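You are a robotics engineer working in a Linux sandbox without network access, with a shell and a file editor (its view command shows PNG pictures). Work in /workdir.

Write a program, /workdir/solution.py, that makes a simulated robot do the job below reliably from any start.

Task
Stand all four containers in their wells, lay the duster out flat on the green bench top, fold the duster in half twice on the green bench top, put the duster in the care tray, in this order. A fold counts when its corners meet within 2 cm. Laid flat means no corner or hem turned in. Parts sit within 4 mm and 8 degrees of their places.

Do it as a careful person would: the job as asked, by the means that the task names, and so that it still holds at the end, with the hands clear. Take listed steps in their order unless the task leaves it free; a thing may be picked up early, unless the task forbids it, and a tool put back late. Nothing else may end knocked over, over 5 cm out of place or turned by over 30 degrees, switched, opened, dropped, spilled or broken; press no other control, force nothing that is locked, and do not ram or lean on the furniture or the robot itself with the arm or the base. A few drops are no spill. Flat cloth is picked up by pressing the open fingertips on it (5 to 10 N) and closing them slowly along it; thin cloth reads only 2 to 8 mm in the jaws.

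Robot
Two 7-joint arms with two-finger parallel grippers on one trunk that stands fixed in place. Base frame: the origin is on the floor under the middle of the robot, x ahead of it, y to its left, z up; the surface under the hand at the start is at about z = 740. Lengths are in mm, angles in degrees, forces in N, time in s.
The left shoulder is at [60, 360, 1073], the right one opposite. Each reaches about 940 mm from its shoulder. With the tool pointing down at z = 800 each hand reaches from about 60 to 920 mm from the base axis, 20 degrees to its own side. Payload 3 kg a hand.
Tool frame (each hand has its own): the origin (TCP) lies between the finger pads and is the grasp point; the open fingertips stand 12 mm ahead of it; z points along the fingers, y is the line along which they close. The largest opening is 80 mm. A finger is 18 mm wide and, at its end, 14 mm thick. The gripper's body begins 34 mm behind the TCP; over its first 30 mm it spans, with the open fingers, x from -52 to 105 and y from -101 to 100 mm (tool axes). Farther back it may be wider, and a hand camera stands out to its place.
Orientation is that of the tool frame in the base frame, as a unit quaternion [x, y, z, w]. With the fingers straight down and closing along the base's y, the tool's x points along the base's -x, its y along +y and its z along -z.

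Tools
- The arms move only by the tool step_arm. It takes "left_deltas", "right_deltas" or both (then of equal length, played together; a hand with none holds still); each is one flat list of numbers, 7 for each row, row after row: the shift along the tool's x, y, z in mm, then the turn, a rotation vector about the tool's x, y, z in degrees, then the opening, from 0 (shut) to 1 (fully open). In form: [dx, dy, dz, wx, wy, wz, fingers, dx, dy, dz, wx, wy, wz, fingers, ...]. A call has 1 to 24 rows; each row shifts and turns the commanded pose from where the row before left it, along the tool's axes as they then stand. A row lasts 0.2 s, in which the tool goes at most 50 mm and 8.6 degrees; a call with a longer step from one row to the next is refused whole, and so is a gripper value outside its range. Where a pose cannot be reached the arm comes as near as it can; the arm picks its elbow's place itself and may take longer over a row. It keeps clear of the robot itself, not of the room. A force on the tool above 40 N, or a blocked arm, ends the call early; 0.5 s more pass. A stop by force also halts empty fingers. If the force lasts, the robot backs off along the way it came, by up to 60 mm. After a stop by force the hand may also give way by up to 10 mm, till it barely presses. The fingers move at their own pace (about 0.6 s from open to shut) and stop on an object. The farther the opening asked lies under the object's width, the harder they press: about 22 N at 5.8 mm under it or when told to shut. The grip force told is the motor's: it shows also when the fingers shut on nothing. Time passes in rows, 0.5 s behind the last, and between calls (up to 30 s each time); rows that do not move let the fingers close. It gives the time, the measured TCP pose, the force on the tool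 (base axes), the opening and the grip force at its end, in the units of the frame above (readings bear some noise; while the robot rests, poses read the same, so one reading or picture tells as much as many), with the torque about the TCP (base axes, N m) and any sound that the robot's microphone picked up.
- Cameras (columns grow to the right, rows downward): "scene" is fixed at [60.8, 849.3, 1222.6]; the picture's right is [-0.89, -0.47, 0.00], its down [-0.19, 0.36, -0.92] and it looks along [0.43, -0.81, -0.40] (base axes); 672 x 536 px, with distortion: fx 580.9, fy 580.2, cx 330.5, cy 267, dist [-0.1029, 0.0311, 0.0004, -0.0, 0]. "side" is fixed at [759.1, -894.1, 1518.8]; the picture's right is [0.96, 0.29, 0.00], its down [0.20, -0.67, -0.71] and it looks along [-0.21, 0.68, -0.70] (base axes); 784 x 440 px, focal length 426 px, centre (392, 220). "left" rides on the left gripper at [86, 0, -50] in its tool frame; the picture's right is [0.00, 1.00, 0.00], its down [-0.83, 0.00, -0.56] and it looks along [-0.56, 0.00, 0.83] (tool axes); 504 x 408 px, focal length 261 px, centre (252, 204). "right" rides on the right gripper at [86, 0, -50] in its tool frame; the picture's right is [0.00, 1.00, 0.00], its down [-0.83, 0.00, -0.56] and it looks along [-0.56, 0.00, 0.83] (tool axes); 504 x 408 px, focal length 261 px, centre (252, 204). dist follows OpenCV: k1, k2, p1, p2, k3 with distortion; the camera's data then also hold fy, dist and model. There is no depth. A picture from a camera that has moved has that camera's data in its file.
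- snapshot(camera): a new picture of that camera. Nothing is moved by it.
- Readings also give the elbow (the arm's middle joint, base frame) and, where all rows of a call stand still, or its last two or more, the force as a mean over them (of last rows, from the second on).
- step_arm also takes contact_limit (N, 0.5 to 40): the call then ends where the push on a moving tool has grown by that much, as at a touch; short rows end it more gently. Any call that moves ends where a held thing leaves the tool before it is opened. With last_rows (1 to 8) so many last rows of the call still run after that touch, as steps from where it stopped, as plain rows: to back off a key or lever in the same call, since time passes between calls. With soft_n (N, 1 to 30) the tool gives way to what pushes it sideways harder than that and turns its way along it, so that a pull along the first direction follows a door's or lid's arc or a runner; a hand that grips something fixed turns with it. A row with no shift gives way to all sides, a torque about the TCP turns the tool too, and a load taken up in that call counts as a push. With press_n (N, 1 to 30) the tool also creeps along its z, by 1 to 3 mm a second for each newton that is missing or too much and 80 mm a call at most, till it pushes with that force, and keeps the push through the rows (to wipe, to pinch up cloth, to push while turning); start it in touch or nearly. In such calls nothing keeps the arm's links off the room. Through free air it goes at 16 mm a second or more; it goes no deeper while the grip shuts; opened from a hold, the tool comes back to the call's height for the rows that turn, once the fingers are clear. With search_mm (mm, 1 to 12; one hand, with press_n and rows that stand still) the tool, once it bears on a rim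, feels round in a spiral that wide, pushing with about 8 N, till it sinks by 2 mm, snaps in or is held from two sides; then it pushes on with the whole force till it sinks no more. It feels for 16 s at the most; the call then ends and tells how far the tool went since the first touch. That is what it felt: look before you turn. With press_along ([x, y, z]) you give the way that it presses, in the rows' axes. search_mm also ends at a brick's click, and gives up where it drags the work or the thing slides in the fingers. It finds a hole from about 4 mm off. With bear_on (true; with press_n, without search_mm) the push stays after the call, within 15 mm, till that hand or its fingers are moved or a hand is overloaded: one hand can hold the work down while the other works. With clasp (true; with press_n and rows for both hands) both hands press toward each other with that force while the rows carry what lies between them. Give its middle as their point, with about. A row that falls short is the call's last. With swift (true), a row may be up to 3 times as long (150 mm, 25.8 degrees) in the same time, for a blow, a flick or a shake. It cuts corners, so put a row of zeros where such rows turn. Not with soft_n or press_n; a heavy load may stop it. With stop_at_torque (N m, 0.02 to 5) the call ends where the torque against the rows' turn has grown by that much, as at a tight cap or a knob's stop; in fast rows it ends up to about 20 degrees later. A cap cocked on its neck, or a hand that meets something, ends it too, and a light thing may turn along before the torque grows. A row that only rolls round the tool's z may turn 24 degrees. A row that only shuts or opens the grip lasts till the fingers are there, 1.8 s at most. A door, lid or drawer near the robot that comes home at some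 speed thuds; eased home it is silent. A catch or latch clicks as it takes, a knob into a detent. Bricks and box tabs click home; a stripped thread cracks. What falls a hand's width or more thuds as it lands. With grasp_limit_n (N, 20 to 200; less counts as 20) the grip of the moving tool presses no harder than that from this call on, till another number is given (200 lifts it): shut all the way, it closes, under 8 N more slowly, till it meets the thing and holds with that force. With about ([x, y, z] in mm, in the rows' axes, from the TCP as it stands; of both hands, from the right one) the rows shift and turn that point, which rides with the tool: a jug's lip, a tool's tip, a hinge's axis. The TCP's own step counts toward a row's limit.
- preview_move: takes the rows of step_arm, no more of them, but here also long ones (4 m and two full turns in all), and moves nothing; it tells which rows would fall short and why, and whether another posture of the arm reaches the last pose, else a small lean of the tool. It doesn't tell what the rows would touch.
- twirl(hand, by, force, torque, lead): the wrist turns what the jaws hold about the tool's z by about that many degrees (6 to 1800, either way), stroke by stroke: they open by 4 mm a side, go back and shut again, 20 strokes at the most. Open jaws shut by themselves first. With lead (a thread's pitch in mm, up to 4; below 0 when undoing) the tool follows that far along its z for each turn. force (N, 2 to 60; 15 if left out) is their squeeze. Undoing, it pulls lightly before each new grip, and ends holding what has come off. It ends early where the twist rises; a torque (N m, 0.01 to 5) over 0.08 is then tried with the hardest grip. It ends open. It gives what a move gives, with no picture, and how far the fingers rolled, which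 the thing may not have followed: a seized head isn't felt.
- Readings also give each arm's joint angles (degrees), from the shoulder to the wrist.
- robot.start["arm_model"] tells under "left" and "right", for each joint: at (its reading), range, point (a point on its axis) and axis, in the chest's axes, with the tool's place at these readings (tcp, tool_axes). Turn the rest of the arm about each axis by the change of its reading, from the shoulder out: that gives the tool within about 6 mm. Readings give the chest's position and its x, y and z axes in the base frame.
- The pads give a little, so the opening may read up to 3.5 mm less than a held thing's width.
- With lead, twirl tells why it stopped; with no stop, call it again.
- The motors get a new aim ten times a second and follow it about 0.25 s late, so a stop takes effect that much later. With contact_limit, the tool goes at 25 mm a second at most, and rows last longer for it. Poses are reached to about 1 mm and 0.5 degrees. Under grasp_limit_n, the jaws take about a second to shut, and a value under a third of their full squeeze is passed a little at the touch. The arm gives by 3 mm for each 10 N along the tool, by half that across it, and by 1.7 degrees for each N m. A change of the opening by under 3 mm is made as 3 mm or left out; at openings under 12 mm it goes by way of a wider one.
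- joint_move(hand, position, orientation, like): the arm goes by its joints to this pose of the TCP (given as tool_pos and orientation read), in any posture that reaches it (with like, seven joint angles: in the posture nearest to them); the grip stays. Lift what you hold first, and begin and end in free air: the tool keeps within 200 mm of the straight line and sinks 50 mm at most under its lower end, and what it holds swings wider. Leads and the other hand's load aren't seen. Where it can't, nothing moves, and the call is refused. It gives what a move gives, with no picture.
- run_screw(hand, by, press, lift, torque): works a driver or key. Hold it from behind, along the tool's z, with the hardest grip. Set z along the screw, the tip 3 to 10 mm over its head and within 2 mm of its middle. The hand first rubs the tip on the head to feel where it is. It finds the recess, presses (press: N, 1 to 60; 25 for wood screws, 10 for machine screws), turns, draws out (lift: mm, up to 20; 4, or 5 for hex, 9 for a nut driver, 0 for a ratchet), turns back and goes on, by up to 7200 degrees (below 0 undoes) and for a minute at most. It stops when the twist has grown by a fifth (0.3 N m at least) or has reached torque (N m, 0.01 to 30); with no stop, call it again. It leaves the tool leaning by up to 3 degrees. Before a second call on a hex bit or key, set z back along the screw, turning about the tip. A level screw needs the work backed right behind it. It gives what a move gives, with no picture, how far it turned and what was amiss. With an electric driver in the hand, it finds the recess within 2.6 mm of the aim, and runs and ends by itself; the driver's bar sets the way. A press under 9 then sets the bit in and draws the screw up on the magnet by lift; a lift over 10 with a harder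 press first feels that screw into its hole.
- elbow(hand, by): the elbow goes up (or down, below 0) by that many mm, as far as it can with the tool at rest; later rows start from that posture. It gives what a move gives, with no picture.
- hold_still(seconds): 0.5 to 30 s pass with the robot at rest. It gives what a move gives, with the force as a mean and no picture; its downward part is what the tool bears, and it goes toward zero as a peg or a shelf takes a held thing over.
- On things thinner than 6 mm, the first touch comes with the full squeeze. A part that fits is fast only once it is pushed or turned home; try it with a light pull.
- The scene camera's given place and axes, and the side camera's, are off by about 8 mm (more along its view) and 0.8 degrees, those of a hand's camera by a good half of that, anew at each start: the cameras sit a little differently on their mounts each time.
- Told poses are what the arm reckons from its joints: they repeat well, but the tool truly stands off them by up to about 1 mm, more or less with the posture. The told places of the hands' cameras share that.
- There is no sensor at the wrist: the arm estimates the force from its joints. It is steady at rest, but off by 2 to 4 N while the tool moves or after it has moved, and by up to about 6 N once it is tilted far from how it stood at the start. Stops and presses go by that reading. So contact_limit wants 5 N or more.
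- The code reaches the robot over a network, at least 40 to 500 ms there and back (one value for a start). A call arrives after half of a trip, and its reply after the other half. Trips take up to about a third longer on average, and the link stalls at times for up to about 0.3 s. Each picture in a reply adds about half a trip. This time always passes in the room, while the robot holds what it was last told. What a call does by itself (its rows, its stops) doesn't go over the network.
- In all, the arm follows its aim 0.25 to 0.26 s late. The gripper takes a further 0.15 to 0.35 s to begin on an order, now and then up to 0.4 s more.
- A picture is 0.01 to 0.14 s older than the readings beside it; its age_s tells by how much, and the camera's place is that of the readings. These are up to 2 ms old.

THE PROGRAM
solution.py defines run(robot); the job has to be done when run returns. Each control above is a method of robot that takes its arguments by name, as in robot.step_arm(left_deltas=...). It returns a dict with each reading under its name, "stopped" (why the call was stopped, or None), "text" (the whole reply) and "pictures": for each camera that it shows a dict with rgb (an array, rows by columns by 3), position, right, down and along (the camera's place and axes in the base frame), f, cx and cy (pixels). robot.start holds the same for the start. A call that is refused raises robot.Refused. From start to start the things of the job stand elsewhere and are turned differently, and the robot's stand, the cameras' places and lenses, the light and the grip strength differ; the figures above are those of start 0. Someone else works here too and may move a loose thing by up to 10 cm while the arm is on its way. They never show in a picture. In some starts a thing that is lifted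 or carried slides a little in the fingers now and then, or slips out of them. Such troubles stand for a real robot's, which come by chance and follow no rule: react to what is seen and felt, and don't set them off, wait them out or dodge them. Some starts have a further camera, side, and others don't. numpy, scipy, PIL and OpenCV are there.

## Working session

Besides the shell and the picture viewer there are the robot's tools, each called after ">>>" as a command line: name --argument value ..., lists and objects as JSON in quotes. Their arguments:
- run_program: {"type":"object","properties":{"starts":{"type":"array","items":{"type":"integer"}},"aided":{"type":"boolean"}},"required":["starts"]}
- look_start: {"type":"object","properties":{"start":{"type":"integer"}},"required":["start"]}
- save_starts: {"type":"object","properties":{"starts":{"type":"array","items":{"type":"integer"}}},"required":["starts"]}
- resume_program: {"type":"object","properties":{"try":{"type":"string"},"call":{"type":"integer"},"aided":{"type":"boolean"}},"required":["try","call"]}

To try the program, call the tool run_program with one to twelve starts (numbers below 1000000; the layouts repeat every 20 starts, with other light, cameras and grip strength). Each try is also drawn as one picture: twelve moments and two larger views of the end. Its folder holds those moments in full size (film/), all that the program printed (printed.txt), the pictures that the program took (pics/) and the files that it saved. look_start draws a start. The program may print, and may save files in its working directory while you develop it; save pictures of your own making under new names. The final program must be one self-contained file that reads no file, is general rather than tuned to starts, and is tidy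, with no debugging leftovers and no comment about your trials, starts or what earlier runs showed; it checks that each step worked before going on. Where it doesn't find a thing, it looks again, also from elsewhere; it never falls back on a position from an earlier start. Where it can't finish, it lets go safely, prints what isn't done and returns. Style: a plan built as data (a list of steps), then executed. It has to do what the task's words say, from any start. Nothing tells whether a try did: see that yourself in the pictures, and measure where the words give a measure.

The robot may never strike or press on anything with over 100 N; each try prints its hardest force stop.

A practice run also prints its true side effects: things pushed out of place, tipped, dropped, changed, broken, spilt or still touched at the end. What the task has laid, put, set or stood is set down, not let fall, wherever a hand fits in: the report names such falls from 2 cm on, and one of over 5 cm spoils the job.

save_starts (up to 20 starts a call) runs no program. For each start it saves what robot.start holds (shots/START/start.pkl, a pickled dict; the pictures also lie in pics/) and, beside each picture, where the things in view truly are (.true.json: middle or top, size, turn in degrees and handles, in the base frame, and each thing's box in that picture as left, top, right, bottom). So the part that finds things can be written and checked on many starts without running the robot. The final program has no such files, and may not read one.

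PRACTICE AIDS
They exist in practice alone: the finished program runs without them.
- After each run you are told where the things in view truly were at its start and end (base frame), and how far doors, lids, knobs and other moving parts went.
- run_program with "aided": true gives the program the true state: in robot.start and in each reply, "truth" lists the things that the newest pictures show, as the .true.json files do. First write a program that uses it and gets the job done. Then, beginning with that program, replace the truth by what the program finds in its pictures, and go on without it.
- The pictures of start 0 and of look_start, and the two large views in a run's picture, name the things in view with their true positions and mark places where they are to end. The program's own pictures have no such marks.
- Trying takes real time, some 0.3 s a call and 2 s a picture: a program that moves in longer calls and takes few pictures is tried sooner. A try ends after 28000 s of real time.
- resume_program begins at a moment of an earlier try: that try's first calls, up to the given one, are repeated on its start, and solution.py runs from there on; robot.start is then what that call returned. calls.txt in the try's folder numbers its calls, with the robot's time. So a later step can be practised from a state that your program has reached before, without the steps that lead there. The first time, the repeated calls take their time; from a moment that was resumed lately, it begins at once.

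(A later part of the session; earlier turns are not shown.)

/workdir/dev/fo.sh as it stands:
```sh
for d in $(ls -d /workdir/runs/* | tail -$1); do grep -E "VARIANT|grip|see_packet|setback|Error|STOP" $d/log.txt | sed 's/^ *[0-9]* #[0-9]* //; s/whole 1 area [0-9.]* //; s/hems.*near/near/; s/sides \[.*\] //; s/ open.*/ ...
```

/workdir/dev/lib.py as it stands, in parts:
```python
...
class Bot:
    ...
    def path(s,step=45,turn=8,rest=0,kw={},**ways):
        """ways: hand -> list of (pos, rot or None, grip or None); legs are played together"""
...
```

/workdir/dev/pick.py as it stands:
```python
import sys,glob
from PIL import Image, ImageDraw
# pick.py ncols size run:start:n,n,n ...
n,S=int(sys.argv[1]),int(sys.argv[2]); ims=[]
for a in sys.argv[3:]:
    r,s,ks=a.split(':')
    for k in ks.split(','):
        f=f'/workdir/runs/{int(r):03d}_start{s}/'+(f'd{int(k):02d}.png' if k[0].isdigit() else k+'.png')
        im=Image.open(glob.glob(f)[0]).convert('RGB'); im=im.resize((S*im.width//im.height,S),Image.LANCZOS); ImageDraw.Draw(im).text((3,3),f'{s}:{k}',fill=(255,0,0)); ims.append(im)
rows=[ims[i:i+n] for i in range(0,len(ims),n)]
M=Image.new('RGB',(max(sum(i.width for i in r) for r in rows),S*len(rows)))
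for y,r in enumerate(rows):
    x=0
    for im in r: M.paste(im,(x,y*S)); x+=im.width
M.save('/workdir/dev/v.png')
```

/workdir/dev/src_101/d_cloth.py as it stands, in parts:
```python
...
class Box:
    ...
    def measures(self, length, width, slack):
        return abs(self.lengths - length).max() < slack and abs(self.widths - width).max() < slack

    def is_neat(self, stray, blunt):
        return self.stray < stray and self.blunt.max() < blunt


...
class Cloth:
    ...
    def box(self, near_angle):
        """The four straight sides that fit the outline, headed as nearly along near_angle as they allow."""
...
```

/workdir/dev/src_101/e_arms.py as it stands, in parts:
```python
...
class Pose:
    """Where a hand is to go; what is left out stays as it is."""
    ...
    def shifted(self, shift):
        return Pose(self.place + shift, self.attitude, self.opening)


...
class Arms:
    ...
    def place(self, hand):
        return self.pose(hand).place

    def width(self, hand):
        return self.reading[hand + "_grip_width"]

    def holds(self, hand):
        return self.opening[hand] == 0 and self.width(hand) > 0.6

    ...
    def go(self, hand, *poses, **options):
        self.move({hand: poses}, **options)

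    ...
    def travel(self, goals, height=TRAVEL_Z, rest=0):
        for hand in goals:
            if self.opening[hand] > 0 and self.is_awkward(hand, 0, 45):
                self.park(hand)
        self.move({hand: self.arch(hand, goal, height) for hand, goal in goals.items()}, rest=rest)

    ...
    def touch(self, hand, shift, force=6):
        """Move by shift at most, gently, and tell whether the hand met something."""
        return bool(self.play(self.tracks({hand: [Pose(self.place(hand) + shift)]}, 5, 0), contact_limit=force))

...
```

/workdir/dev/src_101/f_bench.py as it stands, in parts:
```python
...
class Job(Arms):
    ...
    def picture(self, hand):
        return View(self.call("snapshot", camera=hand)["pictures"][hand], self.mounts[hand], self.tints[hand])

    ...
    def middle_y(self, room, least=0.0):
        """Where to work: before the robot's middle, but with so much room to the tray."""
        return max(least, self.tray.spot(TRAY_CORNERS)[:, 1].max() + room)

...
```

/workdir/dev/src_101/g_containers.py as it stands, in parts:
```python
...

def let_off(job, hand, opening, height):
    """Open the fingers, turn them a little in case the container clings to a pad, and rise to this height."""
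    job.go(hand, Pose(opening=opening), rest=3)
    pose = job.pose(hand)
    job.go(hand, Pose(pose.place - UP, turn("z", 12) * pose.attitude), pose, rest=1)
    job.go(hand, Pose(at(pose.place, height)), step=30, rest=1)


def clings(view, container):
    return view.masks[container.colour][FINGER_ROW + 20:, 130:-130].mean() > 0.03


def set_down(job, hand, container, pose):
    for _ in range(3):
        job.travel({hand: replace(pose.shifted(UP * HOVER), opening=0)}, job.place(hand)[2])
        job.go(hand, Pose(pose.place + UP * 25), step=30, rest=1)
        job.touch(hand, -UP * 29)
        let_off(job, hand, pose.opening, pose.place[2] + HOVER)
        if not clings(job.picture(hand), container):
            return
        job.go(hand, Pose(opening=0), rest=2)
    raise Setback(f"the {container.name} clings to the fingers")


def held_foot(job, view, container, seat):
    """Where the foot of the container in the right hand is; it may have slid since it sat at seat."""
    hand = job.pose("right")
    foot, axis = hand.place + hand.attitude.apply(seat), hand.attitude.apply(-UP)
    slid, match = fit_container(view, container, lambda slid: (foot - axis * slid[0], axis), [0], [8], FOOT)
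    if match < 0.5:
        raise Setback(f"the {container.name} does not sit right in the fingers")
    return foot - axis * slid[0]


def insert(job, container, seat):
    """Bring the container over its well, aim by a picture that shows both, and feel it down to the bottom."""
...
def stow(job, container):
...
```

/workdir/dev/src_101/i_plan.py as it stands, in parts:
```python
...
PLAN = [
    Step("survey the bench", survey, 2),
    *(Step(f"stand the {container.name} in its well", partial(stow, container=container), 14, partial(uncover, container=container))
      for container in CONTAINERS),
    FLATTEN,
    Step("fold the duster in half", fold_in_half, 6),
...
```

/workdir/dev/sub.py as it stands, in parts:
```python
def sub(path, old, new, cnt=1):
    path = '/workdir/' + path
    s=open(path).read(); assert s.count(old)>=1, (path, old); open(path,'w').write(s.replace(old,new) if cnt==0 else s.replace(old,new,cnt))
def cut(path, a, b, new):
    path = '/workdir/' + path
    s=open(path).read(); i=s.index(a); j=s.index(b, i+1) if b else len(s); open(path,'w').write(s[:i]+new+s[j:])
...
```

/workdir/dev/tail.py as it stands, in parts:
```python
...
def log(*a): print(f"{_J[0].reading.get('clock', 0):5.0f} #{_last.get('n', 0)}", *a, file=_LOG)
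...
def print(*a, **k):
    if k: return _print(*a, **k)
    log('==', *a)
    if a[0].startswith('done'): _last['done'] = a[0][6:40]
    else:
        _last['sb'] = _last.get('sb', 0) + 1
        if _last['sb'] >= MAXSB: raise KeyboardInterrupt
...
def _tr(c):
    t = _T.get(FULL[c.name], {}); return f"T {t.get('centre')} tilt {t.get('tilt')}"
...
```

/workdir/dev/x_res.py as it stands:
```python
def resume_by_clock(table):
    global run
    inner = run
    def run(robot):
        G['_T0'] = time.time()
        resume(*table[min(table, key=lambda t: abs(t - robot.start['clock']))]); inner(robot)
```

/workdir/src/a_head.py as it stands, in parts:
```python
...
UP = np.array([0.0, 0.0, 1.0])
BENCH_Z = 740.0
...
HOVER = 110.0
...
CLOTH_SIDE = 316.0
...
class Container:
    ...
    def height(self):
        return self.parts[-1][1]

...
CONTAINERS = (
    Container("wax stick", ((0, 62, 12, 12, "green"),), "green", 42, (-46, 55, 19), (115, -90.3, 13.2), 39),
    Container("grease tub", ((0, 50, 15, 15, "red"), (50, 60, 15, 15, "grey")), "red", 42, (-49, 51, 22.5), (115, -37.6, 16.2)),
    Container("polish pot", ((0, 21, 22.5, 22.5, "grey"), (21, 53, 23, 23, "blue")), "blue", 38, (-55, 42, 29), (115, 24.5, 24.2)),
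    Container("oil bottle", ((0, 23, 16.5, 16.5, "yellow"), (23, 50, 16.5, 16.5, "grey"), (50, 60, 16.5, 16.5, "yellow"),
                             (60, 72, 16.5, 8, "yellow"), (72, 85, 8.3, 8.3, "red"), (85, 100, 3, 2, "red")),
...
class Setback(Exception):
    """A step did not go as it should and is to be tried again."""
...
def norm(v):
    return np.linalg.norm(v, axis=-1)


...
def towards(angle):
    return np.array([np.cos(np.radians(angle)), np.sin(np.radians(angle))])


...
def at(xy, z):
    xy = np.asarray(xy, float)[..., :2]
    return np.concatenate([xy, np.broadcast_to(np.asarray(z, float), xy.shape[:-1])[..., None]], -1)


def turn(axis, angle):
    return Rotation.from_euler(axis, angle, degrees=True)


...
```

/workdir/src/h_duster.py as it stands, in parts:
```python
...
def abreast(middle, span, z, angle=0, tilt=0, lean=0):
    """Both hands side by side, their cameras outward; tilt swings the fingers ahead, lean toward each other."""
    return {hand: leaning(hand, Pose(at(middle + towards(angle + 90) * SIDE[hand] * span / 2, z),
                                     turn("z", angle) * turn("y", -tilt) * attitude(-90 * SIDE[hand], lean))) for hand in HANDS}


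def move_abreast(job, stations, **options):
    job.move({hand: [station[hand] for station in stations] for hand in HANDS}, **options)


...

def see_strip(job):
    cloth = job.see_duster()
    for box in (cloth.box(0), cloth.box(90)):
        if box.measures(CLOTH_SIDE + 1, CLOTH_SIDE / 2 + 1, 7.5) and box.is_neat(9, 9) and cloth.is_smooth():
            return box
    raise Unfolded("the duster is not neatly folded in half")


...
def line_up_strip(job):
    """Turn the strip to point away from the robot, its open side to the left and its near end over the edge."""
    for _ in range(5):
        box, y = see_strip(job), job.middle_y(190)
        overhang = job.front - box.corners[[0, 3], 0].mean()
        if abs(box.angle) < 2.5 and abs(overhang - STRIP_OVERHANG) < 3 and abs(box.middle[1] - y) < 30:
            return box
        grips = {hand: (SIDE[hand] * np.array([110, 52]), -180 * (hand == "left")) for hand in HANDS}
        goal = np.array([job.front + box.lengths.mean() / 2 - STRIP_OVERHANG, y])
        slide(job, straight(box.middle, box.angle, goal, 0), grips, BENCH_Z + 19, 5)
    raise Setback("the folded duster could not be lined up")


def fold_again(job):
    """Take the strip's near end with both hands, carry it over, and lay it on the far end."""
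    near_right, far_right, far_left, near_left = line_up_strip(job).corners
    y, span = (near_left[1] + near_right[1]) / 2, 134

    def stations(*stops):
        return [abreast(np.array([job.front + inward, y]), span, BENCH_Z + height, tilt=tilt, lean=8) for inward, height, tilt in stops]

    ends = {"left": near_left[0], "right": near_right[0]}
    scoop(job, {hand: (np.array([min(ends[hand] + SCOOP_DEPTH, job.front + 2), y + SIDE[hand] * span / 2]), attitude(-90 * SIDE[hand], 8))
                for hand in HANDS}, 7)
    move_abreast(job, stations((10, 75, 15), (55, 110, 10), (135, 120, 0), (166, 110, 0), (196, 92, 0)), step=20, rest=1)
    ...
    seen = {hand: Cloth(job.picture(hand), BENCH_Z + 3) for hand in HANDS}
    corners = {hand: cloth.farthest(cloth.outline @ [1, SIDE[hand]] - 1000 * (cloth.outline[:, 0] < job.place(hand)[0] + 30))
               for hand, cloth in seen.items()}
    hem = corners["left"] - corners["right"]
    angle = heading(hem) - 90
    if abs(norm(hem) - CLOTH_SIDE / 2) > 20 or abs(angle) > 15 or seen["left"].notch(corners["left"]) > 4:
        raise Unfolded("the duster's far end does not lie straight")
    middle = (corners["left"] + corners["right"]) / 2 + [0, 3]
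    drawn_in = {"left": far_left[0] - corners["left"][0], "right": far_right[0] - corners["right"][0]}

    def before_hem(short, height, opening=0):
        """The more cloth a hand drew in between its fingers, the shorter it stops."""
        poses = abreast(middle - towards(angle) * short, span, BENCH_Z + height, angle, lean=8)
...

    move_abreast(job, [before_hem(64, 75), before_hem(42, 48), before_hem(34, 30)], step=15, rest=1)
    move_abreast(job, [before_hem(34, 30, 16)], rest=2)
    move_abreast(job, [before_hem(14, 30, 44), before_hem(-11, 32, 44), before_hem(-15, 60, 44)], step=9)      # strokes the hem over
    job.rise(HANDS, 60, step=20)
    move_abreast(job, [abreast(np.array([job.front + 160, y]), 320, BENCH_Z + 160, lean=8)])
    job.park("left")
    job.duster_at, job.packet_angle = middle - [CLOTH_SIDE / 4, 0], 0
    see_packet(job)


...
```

>>> resume_program --try "108_start98" --call 85 --aided true

```text
start 98: the program ran to its end; ended at 166 s after 7 calls; force stops 0; side effects: none; picture: runs/111_start98/film.png
truly, at the start (base frame, mm): light oil bottle middle [756.0, 77.0, 790.0], turned -45.0 degrees; metal polish pot middle [642.0, 225.0, 766.0], turned -124.0 degrees; grease tub middle [446.0, 138.0, 770.0], turned -174.0 degrees; wax stick middle [588.0, -13.0, 771.0], turned 153.0 degrees; duster middle [587.0, -112.0, 762.0], its own corners [[590.0, -110.0, 741.0], [526.0, -20.0, 760.0], [516.0, -166.0, 760.0], [624.0, -250.0, 741.0]], 27% lying open; green bench top top [560.0, -185.0, 740.0], turned 90.0 degrees; care tray top [454.0, -500.0, 748.0], turned 90.0 degrees; light switch rocker middle [834.0, 100.0, 1193.0], turned to 7.0 degrees (shut -7.0, open 7.0); care tray middle [485.0, -500.0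, 754.0], turned -90.0 degrees; door lever middle [872.0, 461.0, 1021.0], turned to -0.0 degrees (shut 0.0, open 40.0)
truly, at the end (base frame, mm): light oil bottle middle [756.0, 77.0, 790.0], turned -45.0 degrees; metal polish pot middle [458.0, 49.0, 766.0], turned -98.0 degrees; grease tub middle [601.0, -539.0, 778.0], turned -114.0 degrees; wax stick middle [601.0, -590.0, 779.0], turned -147.0 degrees; duster middle [587.0, -112.0, 760.0], its own corners [[590.0, -110.0, 741.0], [522.0, -22.0, 762.0], [517.0, -166.0, 759.0], [624.0, -250.0, 741.0]], 27% lying open; green bench top top [560.0, -185.0, 740.0], turned 90.0 degrees; care tray top [454.0, -500.0, 748.0], turned 90.0 degrees; care tray middle [485.0, -500.0, 754.0], turned -90.0 degrees
truly, parts that move: light switch rocker turns from -7 (shut) to 7 (open) degrees: 7 at the start, 7 to 7 on the way, 7 at the end; door lever turns from 0 (shut) to 40 (open) degrees: -0 at the start, -0 to -0 on the way, -0 at the end
last done: stand the polish pot in its well; setbacks 0; end 166s real 15s cpu 1
```

>>> resume_program --try "108_start98" --call 85 --aided true

```text
start 98: the program ran to its end; ended at 166 s after 7 calls; force stops 0; side effects: none; picture: runs/112_start98/film.png
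truly, at the start (base frame, mm): light oil bottle middle [756.0, 77.0, 790.0], turned -45.0 degrees; metal polish pot middle [642.0, 225.0, 766.0], turned -124.0 degrees; grease tub middle [446.0, 138.0, 770.0], turned -174.0 degrees; wax stick middle [588.0, -13.0, 771.0], turned 153.0 degrees; duster middle [587.0, -112.0, 762.0], its own corners [[590.0, -110.0, 741.0], [526.0, -20.0, 760.0], [516.0, -166.0, 760.0], [624.0, -250.0, 741.0]], 27% lying open; green bench top top [560.0, -185.0, 740.0], turned 90.0 degrees; care tray top [454.0, -500.0, 748.0], turned 90.0 degrees; light switch rocker middle [834.0, 100.0, 1193.0], turned to 7.0 degrees (shut -7.0, open 7.0); care tray middle [485.0, -500.0, 754.0], turned -90.0 degrees; door lever middle [872.0, 461.0, 1021.0], turned to -0.0 degrees (shut 0.0, open 40.0)
truly, at the end (base frame, mm): light oil bottle middle [756.0, 77.0, 790.0], turned -45.0 degrees; metal polish pot middle [457.0, 51.0, 766.0], turned -94.0 degrees; grease tub middle [601.0, -539.0, 778.0], turned -114.0 degrees; wax stick middle [601.0, -590.0, 779.0], turned -147.0 degrees; duster middle [587.0, -112.0, 760.0], its own corners [[590.0, -110.0, 741.0], [522.0, -22.0, 762.0], [517.0, -166.0, 759.0], [624.0, -250.0, 741.0]], 27% lying open; green bench top top [560.0, -185.0, 740.0], turned 90.0 degrees; care tray top [454.0, -500.0, 748.0], turned 90.0 degrees; care tray middle [485.0, -500.0, 754.0], turned -90.0 degrees
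truly, parts that move: light switch rocker turns from -7 (shut) to 7 (open) degrees: 7 at the start, 7 to 7 on the way, 7 at the end; door lever turns from 0 (shut) to 40 (open) degrees: -0 at the start, -0 to -0 on the way, -0 at the end
last done: stand the polish pot in its well; setbacks 0; end 165s real 12s cpu 1
```

>>> resume_program --try "108_start98" --call 85 --aided true

```text
start 98: the program ran to its end; ended at 168 s after 7 calls; force stops 0; side effects: none; picture: runs/113_start98/film.png
truly, at the start (base frame, mm): light oil bottle middle [756.0, 77.0, 790.0], turned -45.0 degrees; metal polish pot middle [642.0, 225.0, 766.0], turned -124.0 degrees; grease tub middle [446.0, 138.0, 770.0], turned -174.0 degrees; wax stick middle [588.0, -13.0, 771.0], turned 153.0 degrees; duster middle [587.0, -112.0, 762.0], its own corners [[590.0, -110.0, 741.0], [526.0, -20.0, 760.0], [516.0, -166.0, 760.0], [624.0, -250.0, 741.0]], 27% lying open; green bench top top [560.0, -185.0, 740.0], turned 90.0 degrees; care tray top [454.0, -500.0, 748.0], turned 90.0 degrees; light switch rocker middle [834.0, 100.0, 1193.0], turned to 7.0 degrees (shut -7.0, open 7.0); care tray middle [485.0, -500.0, 754.0], turned -90.0 degrees; door lever middle [872.0, 461.0, 1021.0], turned to -0.0 degrees (shut 0.0, open 40.0)
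truly, at the end (base frame, mm): light oil bottle middle [756.0, 77.0, 790.0], turned -45.0 degrees; metal polish pot middle [455.0, 51.0, 766.0], turned -102.0 degrees; grease tub middle [601.0, -539.0, 778.0], turned -114.0 degrees; wax stick middle [601.0, -590.0, 779.0], turned -147.0 degrees; duster middle [587.0, -112.0, 760.0], its own corners [[590.0, -110.0, 741.0], [522.0, -22.0, 762.0], [517.0, -166.0, 759.0], [624.0, -250.0, 741.0]], 27% lying open; green bench top top [560.0, -185.0, 740.0], turned 90.0 degrees; care tray top [454.0, -500.0, 748.0], turned 90.0 degrees; care tray middle [485.0, -500.0, 754.0], turned -90.0 degrees
truly, parts that move: light switch rocker turns from -7 (shut) to 7 (open) degrees: 7 at the start, 7 to 7 on the way, 7 at the end; door lever turns from 0 (shut) to 40 (open) degrees: -0 at the start, -0 to -0 on the way, -0 at the end
last done: stand the polish pot in its well; setbacks 0; end 168s real 12s cpu 1
```

```bash
cd /workdir; for d in $(ls -d runs/* | tail -3); do cut -c1-80 $d/log.txt | tail -n +4; done
```

```text
  153 #67 VARIANT {'dz': 8}
  159 #70   touch True [461.5  61.3 776.5] [-1.9, 0.4, 0.5]
  162 #71 w 45.6 z 776.5 None
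  162 #71 open l [461.   61.1 768.2] F [0.3, 0.7, 0.9] w 69.7 q [ 23  28  11 135
  162 #72 T [458.0, 49.0, 766.0] tilt 0
  166 #74 risen T [458.0, 49.0, 766.0] tilt 0
  166 #74 == done: stand the polish pot in its well
  153 #67 VARIANT {'dz': 8, 'w': 80}
  159 #70   touch True [461.4  61.4 776.5] [-1.9, 0.3, 0.1]
  162 #71 w 45.6 z 776.5 None
  162 #71 open l [461.2  59.7 771.7] F [-0.4, -2.2, 7.3] w 79.9 q [ 23  27  11 1
  162 #72 T [467.0, 71.0, 773.0] tilt 22
  165 #74 risen T [457.0, 51.0, 766.0] tilt 0
  165 #74 == done: stand the polish pot in its well
  153 #67 VARIANT {'dz': 4, 'turns': [['z', 20], ['z', 0], ['z', -20]]}
  159 #70   touch True [461.4  61.4 776.5] [-1.9, 0.3, 0.1]
  165 #71 w 45.6 z 776.5 None
  165 #71 open l [461.5  61.  772.6] F [-0.7, 0.3, -0.5] w 69.7 q [ 23  27  11 1
  165 #72 T [455.0, 51.0, 766.0] tilt 0
  168 #74 risen T [455.0, 51.0, 766.0] tilt 0
  168 #74 == done: stand the polish pot in its well
```

```bash
cd /workdir; sed -n 155,190p runs/108_start126/log.txt | cut -c1-250 | sed 's/sides.*//; s/the force on the tool passed its limit at 40 N (the readings are from after th//'; python3 dev/pick.py 4 400 108:126:11,12,13,14; sed -n 100,157p src/e_arms.py
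```

```text
  872 #462   sil yaw -42 [63, 99, 126] [[-17,-2,-230],[50,-47,-374],[-5,3,-264],[-12,11,-10]]
  881 #469 hang right L 365 tip [  61.9    9.2 -364.6] wid [[42, 194], [54, 194], [72, 190]] [[-11,-7,-233],[70,12,-375],[1,11,-264],[-17,-4,-11]]
  887 #472   air left True 1.8 [[-55,-81,43],[15,-59,-101],[-43,-58,10],[-61,-73,264]] q [   8   17    2  118   97   83 -135]
  890 #473 lay 1 span 341 [[-48,72,-91],[30,239,-80],[-12,-10,-247],[0,-189,2]]
  913 #481 cloth 11 flatten whole 1 area 0.66 L [337.2 171.6] W [363.2 326.6] ang -23.2 stray 30.0 blunt 52.4 hems 2 near [ 78.6 250.3] T (494,109,2) (525,283,1) (372,14,3) (651,-129,4) 
  913 #481 pinch {'left': ([553.0, 251.0], -120), 'right': ([414.0, 6.0], -120)}
  932 #485   pinched [2.4, 2.8]
  934 #486 lay -1.0 span 279 [[-1,-22,-31],[79,134,-32],[-82,-132,-32],[104,-212,-133]]
  951 #492   STOP stopped in row 2 (left hand): e  [370.8 169.2 754.5] [ 370.1 -108.   755.9]
  951 #492 == setback in 'lay the duster flat': stopped in row 2 (left hand): e stop); the commanded pose is now the measured one
  961 #496    joint_move right [-3.9, -31.8, -20.0, 149.8, -12.0, 60.9, -75.4] [ 400.1 -520.1 1060.2]
  965 #498 cloth 12 flatten whole 1 area 0.86 L [243.4 305.9] W [307.9 320.6] ang -11.1 stray 28.4 blunt 10.6 hems 2 near [20.5 38.2] T (622,125,8) (334,187,1) (316,-123,8) (545,-176,1) 
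  965 #498 pinch {'left': ([374.0, 171.0], -94), 'right': ([354.0, -113.0], -94)}
  973 #501   STOP stopped in row 8 (left hand): e  [373.5 170.8 754.1] [ 354.4 -112.7  755.6]
  974 #502   STOP stopped in row 5 (left hand): e  [373.7 170.5 754.3] [ 354.3 -112.5  755.2]
  976 #503   STOP stopped in row 5 (left hand): e  [374.2 170.1 755.7] [ 354.1 -112.4  755.2]
  978 #504 == setback in 'lay the duster flat': the duster is not between the fingers
  989 #509 cloth 13 flatten whole 1 area 0.86 L [244.7 305.8] W [306. 321.] ang -11.3 stray 28.8 blunt 9.7 hems 2 near [19. 38.] T (623,125,8) (334,188,1) (314,-123,7) (545,-176,1) 
  989 #509 pinch {'left': ([373.0, 171.0], -94), 'right': ([353.0, -112.0], -94)}
 1000 #512   STOP stopped in row 14 (left hand): e [373.2 170.2 754.1] [ 353.2 -112.1  756. ]
 1005 #513   STOP stopped in row 14 (left hand): e [373.5 170.1 754.1] [ 353.5 -111.9  755.9]
 1007 #514   STOP stopped in row 8 (left hand): e  [374.2 169.5 754.3] [ 354.  -111.6  755.8]
 1008 #515 == setback in 'lay the duster flat': the duster is not between the fingers
 1018 #519    joint_move right [-4.1, -31.7, -19.8, 149.7, -11.8, 60.9, -75.5] [ 400.3 -520.  1060.1]
 1022 #521 cloth 14 flatten whole 1 area 0.61 L [137.  257.2] W [316.1 314.4] ang -5.7 stray 34.1 blunt 28.5 hems 1 near [10.6 -3.5] T (527,89,5) (281,43,-47) (299,-207,4) (417,-203,1) 
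 1022 #521 pinch {'left': ([485.0, 86.0], -106), 'right': ([431.0, -97.0], -106)}
 1038 #525   pinched [3.0, 2.4]
 1039 #526 lay 1.0 span 188 [[43,103,-31],[-169,98,-133],[-154,-212,-128],[-10,-84,-92]]
 1065 #536 cloth 15 flatten whole 1 area 0.89 L [280.4 316.3] W [333.3 279.6] ang 0.6 stray 31.0 blunt 35.1 hems 1 near [54.8 52.1] T (642,145,4) (346,143,1) (348,-168,6) (553,-42,1) 
 1065 #536 pinch {'left': ([386.0, 129.0], -90), 'right': ([386.0, -156.0], -90)}
 1073 #539   STOP stopped in row 6 (right hand): e [385.5 128.1 754.5] [ 387.2 -155.5  754.2]
 1077 #540   STOP stopped in row 11 (right hand):  [385.8 128.5 754.2] [ 386.7 -155.   754.3]
 1083 #542   pinched [2.4, 2.4]
 1084 #543 lay -1.0 span 281 [[186,159,-133],[-2,156,-33],[-6,-156,-31],[95,-35,-135]]
 1111 #553 cloth 16 flatten whole 1 area 0.99 L [316.  318.9] W [315.9 311.1] ang 2.3 stray 12.9 blunt 18.1 hems 2 near [41.4 27.8] T (634,199,2) (322,186,1) (333,-125,1) (626,-92,1) 
 1111 #553 slide [482.6  37.    0. ] -> [490.   30.6 -85. ]
                start = tracks[hand][-1]
                tracks[hand] += [self.off_wall(between(hand, start, ends[hand], share)) for share in shares]
        return {hand: (track[1:] or track) + track[-1:] * rest for hand, track in tracks.items()}

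    def move(self, ways, step=45, rest=0, slack=8):
        """Move along the ways, hand -> poses, by so many mm a row, and make sure that the hands got there."""
        for _ in range(2):
            tracks = self.tracks(ways, step, rest)
            stopped = self.play(tracks)
            if stopped:
                raise Setback(stopped)
            short = [hand for hand in ways if norm(self.place(hand) - tracks[hand][-1].place) > slack]
            if not short:
                return
            ways = {hand: track[-1:] for hand, track in tracks.items()}
        raise Setback(f"the {short[0]} hand fell short of {ways[short[0]][0].place.round()}")

    def go(self, hand, *poses, **options):
        self.move({hand: poses}, **options)

    def rise(self, hands, by, step=30):
        self.move({hand: [Pose(self.place(hand) + UP * by)] for hand in hands}, step, slack=np.inf)

    def arch(self, hand, goal, height=TRAVEL_Z):
        """A way up clear of everything on the bench, across with room to turn, and down to the goal."""
        def raised(place, room=-np.inf):
            return np.array([min(place[0], self.wall - room), place[1], max(place[2], height)])

        return [Pose(raised(self.place(hand))), Pose(raised(self.place(hand), 160)),
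                replace(goal, place=raised(goal.place, 160)), Pose(raised(goal.place)), goal]

    def travel(self, goals, height=TRAVEL_Z, rest=0):
        for hand in goals:
            if self.opening[hand] > 0 and self.is_awkward(hand, 0, 45):
                self.park(hand)
        self.move({hand: self.arch(hand, goal, height) for hand, goal in goals.items()}, rest=rest)

    def is_awkward(self, hand, roll, slack):
        """Whether the wrist is bent backward or the upper arm rolled so far that the elbow gets into the other arm's way."""
        joints = self.reading[hand + "_joint angles"]
        return abs(joints[2] - roll) > slack or joints[5] < 0

    def park(self, hand):
        """Take the empty hand aside, and give its arm a plain posture again."""
        goal = Pose(np.array([400.0, SIDE[hand] * 520, 1060]), attitude(-SIDE[hand] * 60), FULL_OPENING)
        if norm(self.place(hand) - goal.place) > 20:
            self.move({hand: self.arch(hand, goal)}, slack=np.inf)
        if self.is_awkward(hand, PARKED_JOINTS[2], 18) and not self.change_posture(hand, goal, PARKED_JOINTS):
            self.call("elbow", hand=hand, by=200)

    def change_posture(self, hand, goal, joints):
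        """Go to the goal through free air, in the posture nearest to these joint angles; tells whether that can be done."""
        try:
            self.call("joint_move", hand=hand, position=goal.place.tolist(), orientation=goal.attitude.as_quat().tolist(), like=list(joints))
        except self.robot.Refused:
            return False
        return True
```

View /workdir/dev/v.png

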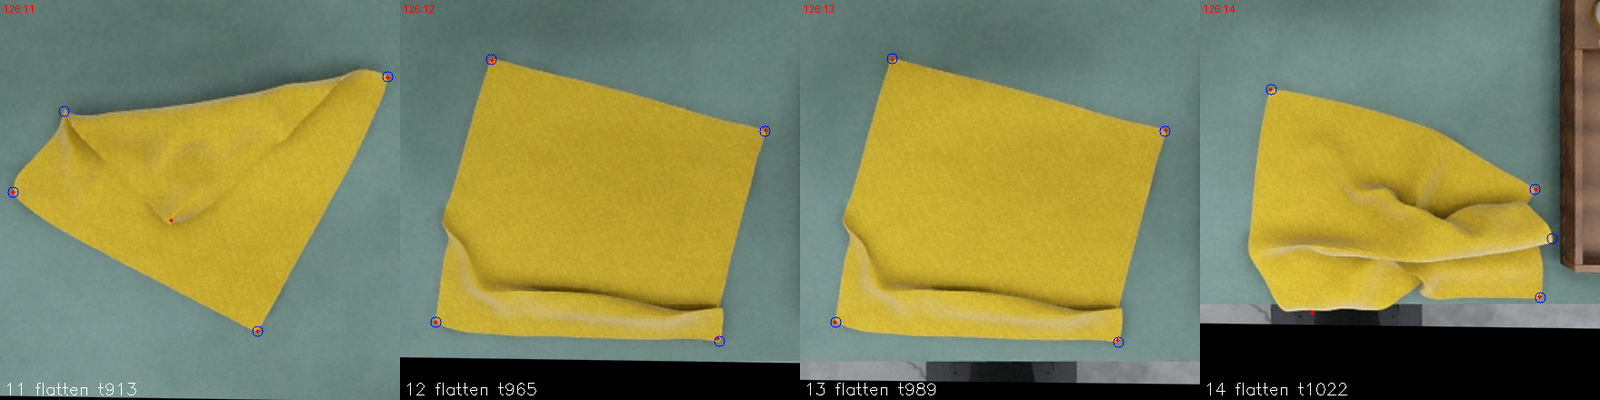

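```bash
cd /workdir; cat > dev/f5.py <<'EOF'
import re,sys,glob,numpy as np
np.set_printoptions(precision=1,suppress=True,linewidth=200)
rows=[]
for r in sys.argv[1:]:
  for d in sorted(glob.glob(f'/workdir/runs/{r}_start*'),key=lambda d:int(d.split('start')[-1])):
    try: t=open(d+'/log.txt').read()
    except FileNotFoundError: continue
    prev=None
    for m in re.finditer(r'cloth (\d+) (\w+) .* L \[(.*?)\] W \[(.*?)\] ang ([-\d.]+) stray ([\d.inf]+) blunt ([\d.inf]+) hems \d+ near (\[.*?\]) T (\(.*\)) sides',t):
        C=np.array([[int(v) for v in c.split(',')] for c in re.findall(r'\((.*?)\)',m[9])])
        if m[2]=='see_strip':
            L,W=np.array(m[3].split(),float),np.array(m[4].split(),float)
            if L.mean()<W.mean(): L,W=W,L
            D=np.linalg.norm(C[:,None]-C,axis=-1)+np.eye(4)*999
            rows.append((prev!='see_strip',L.max(),L.min(),W.min(),W.max(),float(m[6]),float(m[7]),D.min(1).max(),d[14:]))
        prev=m[2]
for first in (True,False):
    R=[r for r in rows if r[0]==first]; X=np.array([r[1:8] for r in R]); print('first' if first else 'later',len(R)); print(np.percentile(X,[0,5,50,95,100],axis=0))
    for r in R:
        if r[1]>321 or r[2]<312.5 or r[6]>7 or r[7]>9 or r[5]>6: print('  ',np.array(r[1:8]),r[8])
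EOF
python3 dev/f5.py 08[0-9] 091 108
```

```text
first 51
[[317.  311.9 155.  158.    1.6   2.8   2. ]
 [317.5 313.  156.2 158.6   1.8   3.1   2.9]
 [319.  315.7 158.2 159.3   2.6   4.2   4.5]
 [324.1 317.4 158.9 160.1   3.5   6.2   8.8]
 [325.6 318.6 159.1 160.4   8.2  14.2  12.9]]
   [325.6 314.5 158.4 159.7   3.1   5.4   8.3] 080_start24
   [322.1 314.3 158.7 159.9   3.5   5.7   5.7] 080_start35
   [324.9 317.8 157.4 158.5   3.2   6.4   8.2] 085_start66
   [322.5 314.2 158.7 159.6   2.9   4.7  12.9] 085_start70
   [322.7 314.4 157.9 160.4   3.4   6.7   9.3] 091_start82
   [324.7 314.5 159.1 159.2   2.4   4.8   7.3] 091_start85
   [317.6 314.4 156.2 160.4   8.2  14.2   7.3] 091_start89
   [322.8 314.7 158.7 159.6   3.2   5.9   7. ] 091_start89
   [321.2 317.1 158.9 160.    2.4   4.8   3.7] 091_start90
   [317.9 311.9 158.2 159.    3.5   5.2   3.7] 108_start97
   [323.5 312.6 155.  159.1   3.1   5.5   9.4] 108_start126
later 99
[[175.  165.9 154.  157.5   1.7   2.2   2. ]
 [317.4 313.3 156.4 158.2   1.8   2.7   3. ]
 [319.2 316.5 158.  159.1   2.6   4.2   4.6]
 [323.7 318.5 158.8 160.2   3.6   5.9   9.3]
 [325.7 320.6 159.2 165.3   4.5   9.3  22.3]]
   [175.  165.9 157.1 165.3   4.5   4.2  15.9] 080_start24
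   [325.7 314.3 158.5 159.4   3.    5.4   8.3] 080_start24
   [322.4 315.3 157.7 158.7   2.3   4.4   9.1] 080_start24
   [322.  314.1 158.9 159.5   2.8   5.2   5.7] 080_start35
   [322.3 318.2 157.9 158.2   3.    4.5   7.3] 080_start35
   [321.7 318.2 157.1 159.6   3.3   4.2   4.5] 080_start36
   [322.3 316.3 158.3 158.7   3.7   4.2   3. ] 080_start37
   [321.8 318.9 157.4 159.2   2.6   5.1   4.9] 080_start38
   [324.7 317.6 157.3 158.5   2.8   6.5   8.2] 085_start66
   [325.6 320.6 156.8 158.1   3.9   5.5   8.2] 085_start66
   [322.3 313.8 158.5 159.3   2.7   4.4  12.9] 085_start70
   [320.9 317.6 157.2 158.3   1.8   4.3  22.3] 085_start70
   [321.1 317.7 158.3 158.5   2.5   4.2   3. ] 085_start72
   [321.4 317.3 158.  158.4   2.9   4.4   8.3] 085_start73
   [321.5 316.1 156.4 157.5   2.7   4.   10. ] 085_start77
   [321.4 317.  157.8 158.9   3.1   4.2   5.7] 091_start80
   [322.6 314.5 158.2 160.2   3.    6.4   9.3] 091_start82
   [323.7 316.2 157.4 159.    2.8   7.1   8.3] 091_start82
   [322.8 315.  159.2 159.8   3.3   5.9   7. ] 091_start89
   [323.8 317.6 158.  158.5   3.6   5.9   7. ] 091_start89
   [317.9 312.  158.2 159.1   3.6   5.3   3.7] 108_start97
   [317.3 313.7 157.1 158.9   3.2   4.7   9.1] 108_start97
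   [323.4 312.5 155.  159.    3.1   5.6   9.4] 108_start126
   [325.3 314.  154.  158.7   3.3   5.5   9.1] 108_start126
   [318.7 318.7 157.7 158.6   3.6   9.3   5.1] 108_start126
```

```bash
cd /workdir; for s in 92 93 94 95 96 97 99 120 128 129; do echo "== $s $(grep see_packet runs/108_start$s/log.txt | sed 's/.*max \([0-9]*\).*/\1/' | tr '\n' ' ')"; done; grep "see_packet\|scooped\|slide" runs/108_start96/log.txt | sed 's/whole.* L/L/; s/sides.*//' | cut -c1-220; python3 dev/pick.py 4 400 108:96:12,14,15 108:97:14
```

```text
== 92 11 11 11 11 11 8 
== 93 10 10 10 10 10 
== 94 11 11 11 8 7 
== 95 8 8 8 7 9 
== 96 10 10 10 10 17 
== 97 12 12 12 11 14 
== 99 8 8 8 8 11 
== 120 13 13 13 12 13 9 
== 128 12 12 12 11 13 
== 129 12 12 12 11 13 
  512 #238 slide [496.   -1.2  90.6] -> [482.   0.   0.]
  564 #253   scooped [2.3, 2.3]
  600 #267 cloth 11 see_packet L [160.8 161.9] W [161.5 161.8] ang 1.4 stray 1.9 blunt 6.5 hems 0 near [148.9 141.1] T (633,78,1) (639,79,6) (642,81,4) (635,79,3) 
  608 #271 cloth 12 see_packet L [160.9 162.5] W [161.6 162.1] ang 1.4 stray 1.7 blunt 6.7 hems 0 near [148.7 141. ] T (633,78,1) (639,79,6) (642,81,4) (635,79,3) 
  609 #273 cloth 13 see_packet L [161.  161.9] W [161.6 162.1] ang 1.5 stray 1.7 blunt 6.5 hems 0 near [148.8 140.9] T (633,78,1) (639,79,6) (642,81,4) (635,79,3) 
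  609 #273 slide [565.9   1.2   1.5] -> [401.2  92.6  90. ]
  627 #280 cloth 14 see_packet L [160.7 161.1] W [161.5 160.7] ang -0.8 stray 1.5 blunt 6.5 hems 0 near [-21.  -16.4] T (327,165,1) (327,171,6) (324,174,4) (326,166,3) 
  648 #286   scooped [5.9]
  677 #296 cloth 15 see_packet L [160.5 159.7] W [166.5 160.7] ang 1.6 stray 1.6 blunt 8.7 hems 0 near [80.8 75.7] T (435,-473,9) (426,-483,14) (422,-483,12) (431,-477,11) 
```

View /workdir/dev/v.png

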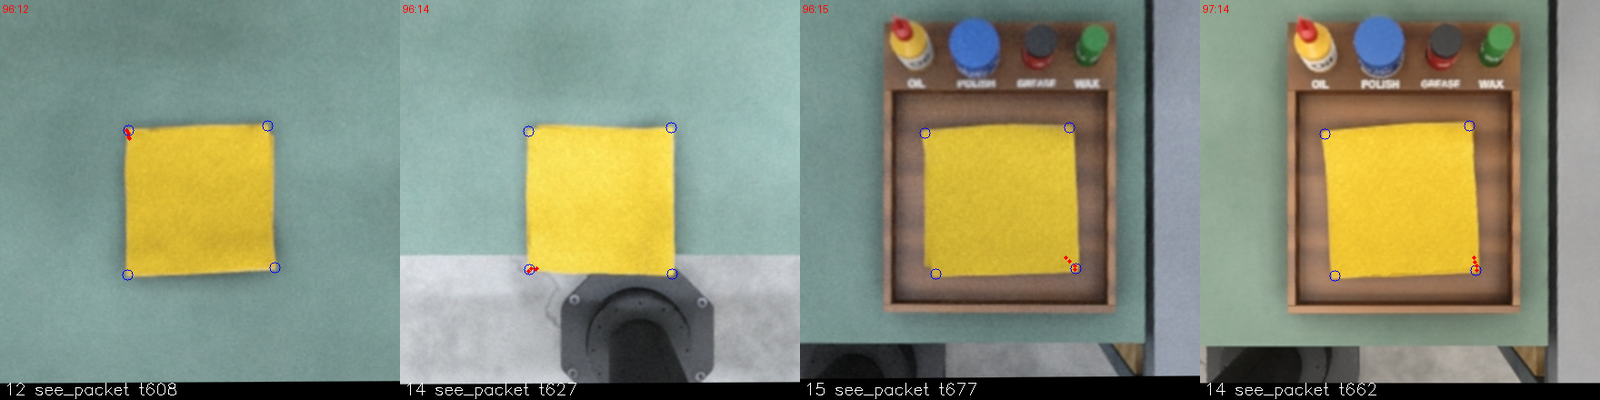

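```bash
cd /workdir; grep -n "def measures" -A12 src/d_cloth.py; cat > /tmp/e.py <<'EOF'
import sys; sys.path.insert(0,'/workdir/dev')
from sub import *
Gf='/workdir/src/g_containers.py'
cut(Gf,'def let_off(job, hand, opening, height):','def clings(view, container):','''def let_off(job, hand, opening, height):
    """Open the fingers, turn them a little in case the container clings to a pad, and rise to this height."""
    job.go(hand, Pose(opening=opening), rest=3, slack=np.inf)
    pose = job.pose(hand)
    job.go(hand, Pose(pose.place - UP, turn("z", 12) * pose.attitude), pose, rest=1, slack=np.inf)
    job.go(hand, Pose(at(pose.place, height)), step=30, rest=1)


''')
cut(Gf,'def set_down(job, hand, container, pose):','def held_foot(','''def set_down(job, hand, container, pose):
    """Feel the container down onto the bench and let go; one that clings to a pad is pressed down meanwhile, which prises it off."""
    job.travel({hand: replace(pose.shifted(UP * HOVER), opening=0)}, job.place(hand)[2])
    for press, lift in ((0, HOVER), (7, 45), (8, 45), (10, 45), (12, 45)):
        job.go(hand, Pose(pose.place + UP * 25), step=30, rest=1)
        job.touch(hand, -UP * 29)
        if press:
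            job.go(hand, Pose(job.place(hand) - UP * press), step=3, rest=2, slack=np.inf)
        let_off(job, hand, pose.opening, pose.place[2] + lift)
        if clings(job.picture(hand), container):
            job.go(hand, Pose(opening=0), rest=2)
        if not job.holds(hand):
            return
    raise Setback(f"the {container.name} clings to the fingers")


''')
sub(H,'''def see_strip(job):
''','''def see_strip(job, leeway=0):
''')
sub(H,'box.measures(CLOTH_SIDE + 1, CLOTH_SIDE / 2 + 1, 7.5) and box.is_neat(9, 9)','box.measures(CLOTH_SIDE + 0.5, CLOTH_SIDE / 2 + 1, 6 + leeway) and box.is_neat(9, 9 + leeway)')
sub(H,'box, y = see_strip(job), job.middle_y(190)','box, y = see_strip(job, leeway=4), job.middle_y(190)       # what overhangs may droop')
sub(H,'''    near_right, far_right, far_left, near_left = line_up_strip(job).corners
''','''    near_right, *_, near_left = line_up_strip(job).corners
''')
cut(H,'    drawn_in = {','    move_abreast(job, [before_hem(64','''
    def before_hem(short, height, opening=0):
        poses = abreast(middle - towards(angle) * short, span, BENCH_Z + height, angle, lean=8)
        return {hand: replace(pose, opening=opening) for hand, pose in poses.items()}

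''')
sub(H,'[before_hem(64, 75), before_hem(42, 48), before_hem(34, 30)]','[before_hem(62, 75), before_hem(40, 48), before_hem(32, 30)]')
sub(H,'[before_hem(34, 30, 16)]','[before_hem(32, 30, 16)]')
sub(H,'[before_hem(14, 30, 44), before_hem(-11, 32, 44), before_hem(-15, 60, 44)]','[before_hem(12, 30, 44), before_hem(-13, 32, 44), before_hem(-17, 60, 44)]')
EOF
python3 /tmp/e.py; grep -n "def fold_again" -A42 src/h_duster.py; grep -n "def stow" -A50 src/g_containers.py
```

```text
28:    def measures(self, length, width, slack):
29-        return abs(self.lengths - length).max() < slack and abs(self.widths - width).max() < slack
30-
31-    def is_neat(self, stray, blunt):
32-        return self.stray < stray and self.blunt.max() < blunt
33-
34-
35-@dataclass
36-class Hem:
37-    outward: np.ndarray
38-    pinches: dict           # hand -> (spot, direction of the ridge), near its two ends
39-
40-    @property
374:def fold_again(job):
375-    """Take the strip's near end with both hands, carry it over, and lay it on the far end."""
376-    near_right, far_right, far_left, near_left = line_up_strip(job).corners
377-    y, span = (near_left[1] + near_right[1]) / 2, 134
378-
379-    def stations(*stops):
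380-        return [abreast(np.array([job.front + inward, y]), span, BENCH_Z + height, tilt=tilt, lean=8) for inward, height, tilt in stops]
381-
382-    ends = {"left": near_left[0], "right": near_right[0]}
383-    scoop(job, {hand: (np.array([min(ends[hand] + SCOOP_DEPTH, job.front + 2), y + SIDE[hand] * span / 2]), attitude(-90 * SIDE[hand], 8))
384-                for hand in HANDS}, 7)
385-    move_abreast(job, stations((10, 75, 15), (55, 110, 10), (135, 120, 0), (166, 110, 0), (196, 92, 0)), step=20, rest=1)
386-    keep_hold(job, HANDS)
387-
388-    seen = {hand: Cloth(job.picture(hand), BENCH_Z + 3) for hand in HANDS}
389-    corners = {hand: cloth.farthest(cloth.outline @ [1, SIDE[hand]] - 1000 * (cloth.outline[:, 0] < job.place(hand)[0] + 30))
390-               for hand, cloth in seen.items()}
391-    hem = corners["left"] - corners["right"]
392-    angle = heading(hem) - 90
393-    if abs(norm(hem) - CLOTH_SIDE / 2) > 20 or abs(angle) > 15 or seen["left"].notch(corners["left"]) > 4:
394-        raise Unfolded("the duster's far end does not lie straight")
395-    middle = (corners["left"] + corners["right"]) / 2 + [0, 3]
396-    drawn_in = {"left": far_left[0] - corners["left"][0], "right": far_right[0] - corners["right"][0]}
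397-
398-    def before_hem(short, height, opening=0):
399-        """The more cloth a hand drew in between its fingers, the shorter it stops."""
400-        poses = abreast(middle - towards(angle) * short, span, BENCH_Z + height, angle, lean=8)
401-        return {hand: replace(pose, opening=opening).shifted([np.clip(14 - drawn_in[hand], -14, 9) * 0.75, 0, 0]) for hand, pose in poses.items()}
402-
403-    move_abreast(job, [before_hem(64, 75), before_hem(42, 48), before_hem(34, 30)], step=15, rest=1)
404-    move_abreast(job, [before_hem(34, 30, 16)], rest=2)
405-    move_abreast(job, [before_hem(14, 30, 44), before_hem(-11, 32, 44), before_hem(-15, 60, 44)], step=9)      # strokes the hem over
406-    job.rise(HANDS, 60, step=20)
407-    move_abreast(job, [abreast(np.array([job.front + 160, y]), 320, BENCH_Z + 160, lean=8)])
408-    job.park("left")
409-    job.duster_at, job.packet_angle = middle - [CLOTH_SIDE / 4, 0], 0
410-    see_packet(job)
411-
412-
413-def line_up_packet(job):
414-    """Turn the folded duster so that the side with all four hems overhangs the bench's edge.
415-
416-    It is steered round a bend with its loose corners ahead, so that the top layer is drawn taut rather than pushed back.
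317:def stow(job, container):
318-    """Stand one container in its well; first right it, bring it near or make room round it, as needed."""
319-    for _ in range(6):
320-        scene, views = see_containers(job, container)
321-        distances = {other: norm(seen.foot - scene[container].foot) for other, seen in scene.items()}
322-        nearest = sorted((other for other in scene if distances[other] < 200), key=distances.get)
323-        taken, options = next(((other, options) for other in nearest if (options := grasps(job, other, scene))), (None, None))
324-        if taken is None:
325-            draw_clear(job, container, scene)
326-            continue
327-        direct = [grasp for grasp in options if grasp.hand == "right" and grasp.upright]
328-        if taken == container and direct:
329-            break
330-        shift(job, taken, options, scene, views)
331-    else:
332-        raise Setback(f"the {container.name} could not be brought within reach")
333-
334-    origin, seat = pick_up(job, direct[0], container, scene[container])
335-    for tries_left in (2, 1, 0):
336-        try:
337-            insert(job, container, seat)
338-            break
339-        except Setback:
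340-            if not job.holds("right"):
341-                raise
342-            if not tries_left:
343-                set_down(job, "right", container, origin)
344-                raise
345-    job.stowed.append(container)Traceback (most recent call last):
  File "/tmp/e.py", line 4, in <module>
    cut(Gf,'def let_off(job, hand, opening, height):','def clings(view, container):','''def let_off(job, hand, opening, height):
    ~~~^^^^^^^^^^^^^^^^^^^^^^^^^^^^^^^^^^^^^^^^^^^^^^^^^^^^^^^^^^^^^^^^^^^^^^^^^^^^^^^^^^^^^^^^^^^^^^^^^^^^^^^^^^^^^^^^^^^^^^^^^
        """Open the fingers, turn them a little in case the container clings to a pad, and rise to this height."""
        ^^^^^^^^^^^^^^^^^^^^^^^^^^^^^^^^^^^^^^^^^^^^^^^^^^^^^^^^^^^^^^^^^^^^^^^^^^^^^^^^^^^^^^^^^^^^^^^^^^^^^^^^^^
    ...<5 lines>...
    
    
    ''')
    ^^^^
  File "/workdir/dev/sub.py", line 6, in cut
    s=open(path).read(); i=s.index(a); j=s.index(b, i+1) if b else len(s); open(path,'w').write(s[:i]+new+s[j:])
      ~~~~^^^^^^
FileNotFoundError: [Errno 2] No such file or directory: '/workdir//workdir/src/g_containers.py'
```

```bash
cd /workdir; cat dev/sub.py; sed -i "s#Gf='/workdir/src/g_containers.py'#Gf='src/g_containers.py'#" /tmp/e.py; python3 /tmp/e.py; sed -n 206,234p src/g_containers.py; grep -n "def fold_again" -A36 src/h_duster.py | tail -18; cat > dev/x_cling.py <<'EOF'
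def exp(job):
    c = CONTAINERS[2]; hand = 'left'; job.opening['left'] = job.width('left')
    job.go(hand, Pose(opening=0), rest=2)
    set_down(job, hand, c, Pose(at(job.place(hand), 778), job.pose(hand).attitude, 70)); log(_tr(c))
    stow(job, c)
object.__setattr__(PLAN[3], 'do', exp); del PLAN[4:]
EOF
dev/build.sh "$(cat dev/x_res.py dev/x_cling.py)
resume_by_clock({152: ('108_start98', 3)}); LIMIT=500; MAXSB=1"
```

```text
def sub(path, old, new, cnt=1):
    path = '/workdir/' + path
    s=open(path).read(); assert s.count(old)>=1, (path, old); open(path,'w').write(s.replace(old,new) if cnt==0 else s.replace(old,new,cnt))
def cut(path, a, b, new):
    path = '/workdir/' + path
    s=open(path).read(); i=s.index(a); j=s.index(b, i+1) if b else len(s); open(path,'w').write(s[:i]+new+s[j:])
A,B,C,D,E,F,G,H,I=['src/'+n+'.py' for n in 'a_head b_view c_things d_cloth e_arms f_bench g_containers h_duster i_plan'.split()]
T='dev/tail.py'
def let_off(job, hand, opening, height):
    """Open the fingers, turn them a little in case the container clings to a pad, and rise to this height."""
    job.go(hand, Pose(opening=opening), rest=3, slack=np.inf)
    pose = job.pose(hand)
    job.go(hand, Pose(pose.place - UP, turn("z", 12) * pose.attitude), pose, rest=1, slack=np.inf)
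    job.go(hand, Pose(at(pose.place, height)), step=30, rest=1)


def clings(view, container):
    return view.masks[container.colour][FINGER_ROW + 20:, 130:-130].mean() > 0.03


def set_down(job, hand, container, pose):
    """Feel the container down onto the bench and let go; one that clings to a pad is pressed down meanwhile, which prises it off."""
    job.travel({hand: replace(pose.shifted(UP * HOVER), opening=0)}, job.place(hand)[2])
    for press, lift in ((0, HOVER), (7, 45), (8, 45), (10, 45), (12, 45)):
        job.go(hand, Pose(pose.place + UP * 25), step=30, rest=1)
        job.touch(hand, -UP * 29)
        if press:
            job.go(hand, Pose(job.place(hand) - UP * press), step=3, rest=2, slack=np.inf)
        let_off(job, hand, pose.opening, pose.place[2] + lift)
        if clings(job.picture(hand), container):
            job.go(hand, Pose(opening=0), rest=2)
        if not job.holds(hand):
            return
    raise Setback(f"the {container.name} clings to the fingers")


def held_foot(job, view, container, seat):
393-    if abs(norm(hem) - CLOTH_SIDE / 2) > 20 or abs(angle) > 15 or seen["left"].notch(corners["left"]) > 4:
394-        raise Unfolded("the duster's far end does not lie straight")
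395-    middle = (corners["left"] + corners["right"]) / 2 + [0, 3]
396-
397-    def before_hem(short, height, opening=0):
398-        poses = abreast(middle - towards(angle) * short, span, BENCH_Z + height, angle, lean=8)
399-        return {hand: replace(pose, opening=opening) for hand, pose in poses.items()}
400-
401-    move_abreast(job, [before_hem(62, 75), before_hem(40, 48), before_hem(32, 30)], step=15, rest=1)
402-    move_abreast(job, [before_hem(32, 30, 16)], rest=2)
403-    move_abreast(job, [before_hem(12, 30, 44), before_hem(-13, 32, 44), before_hem(-17, 60, 44)], step=9)      # strokes the hem over
404-    job.rise(HANDS, 60, step=20)
405-    move_abreast(job, [abreast(np.array([job.front + 160, y]), 320, BENCH_Z + 160, lean=8)])
406-    job.park("left")
407-    job.duster_at, job.packet_angle = middle - [CLOTH_SIDE / 4, 0], 0
408-    see_packet(job)
409-
410-
2097 solution.py
unused ['load_state', 'st']
```

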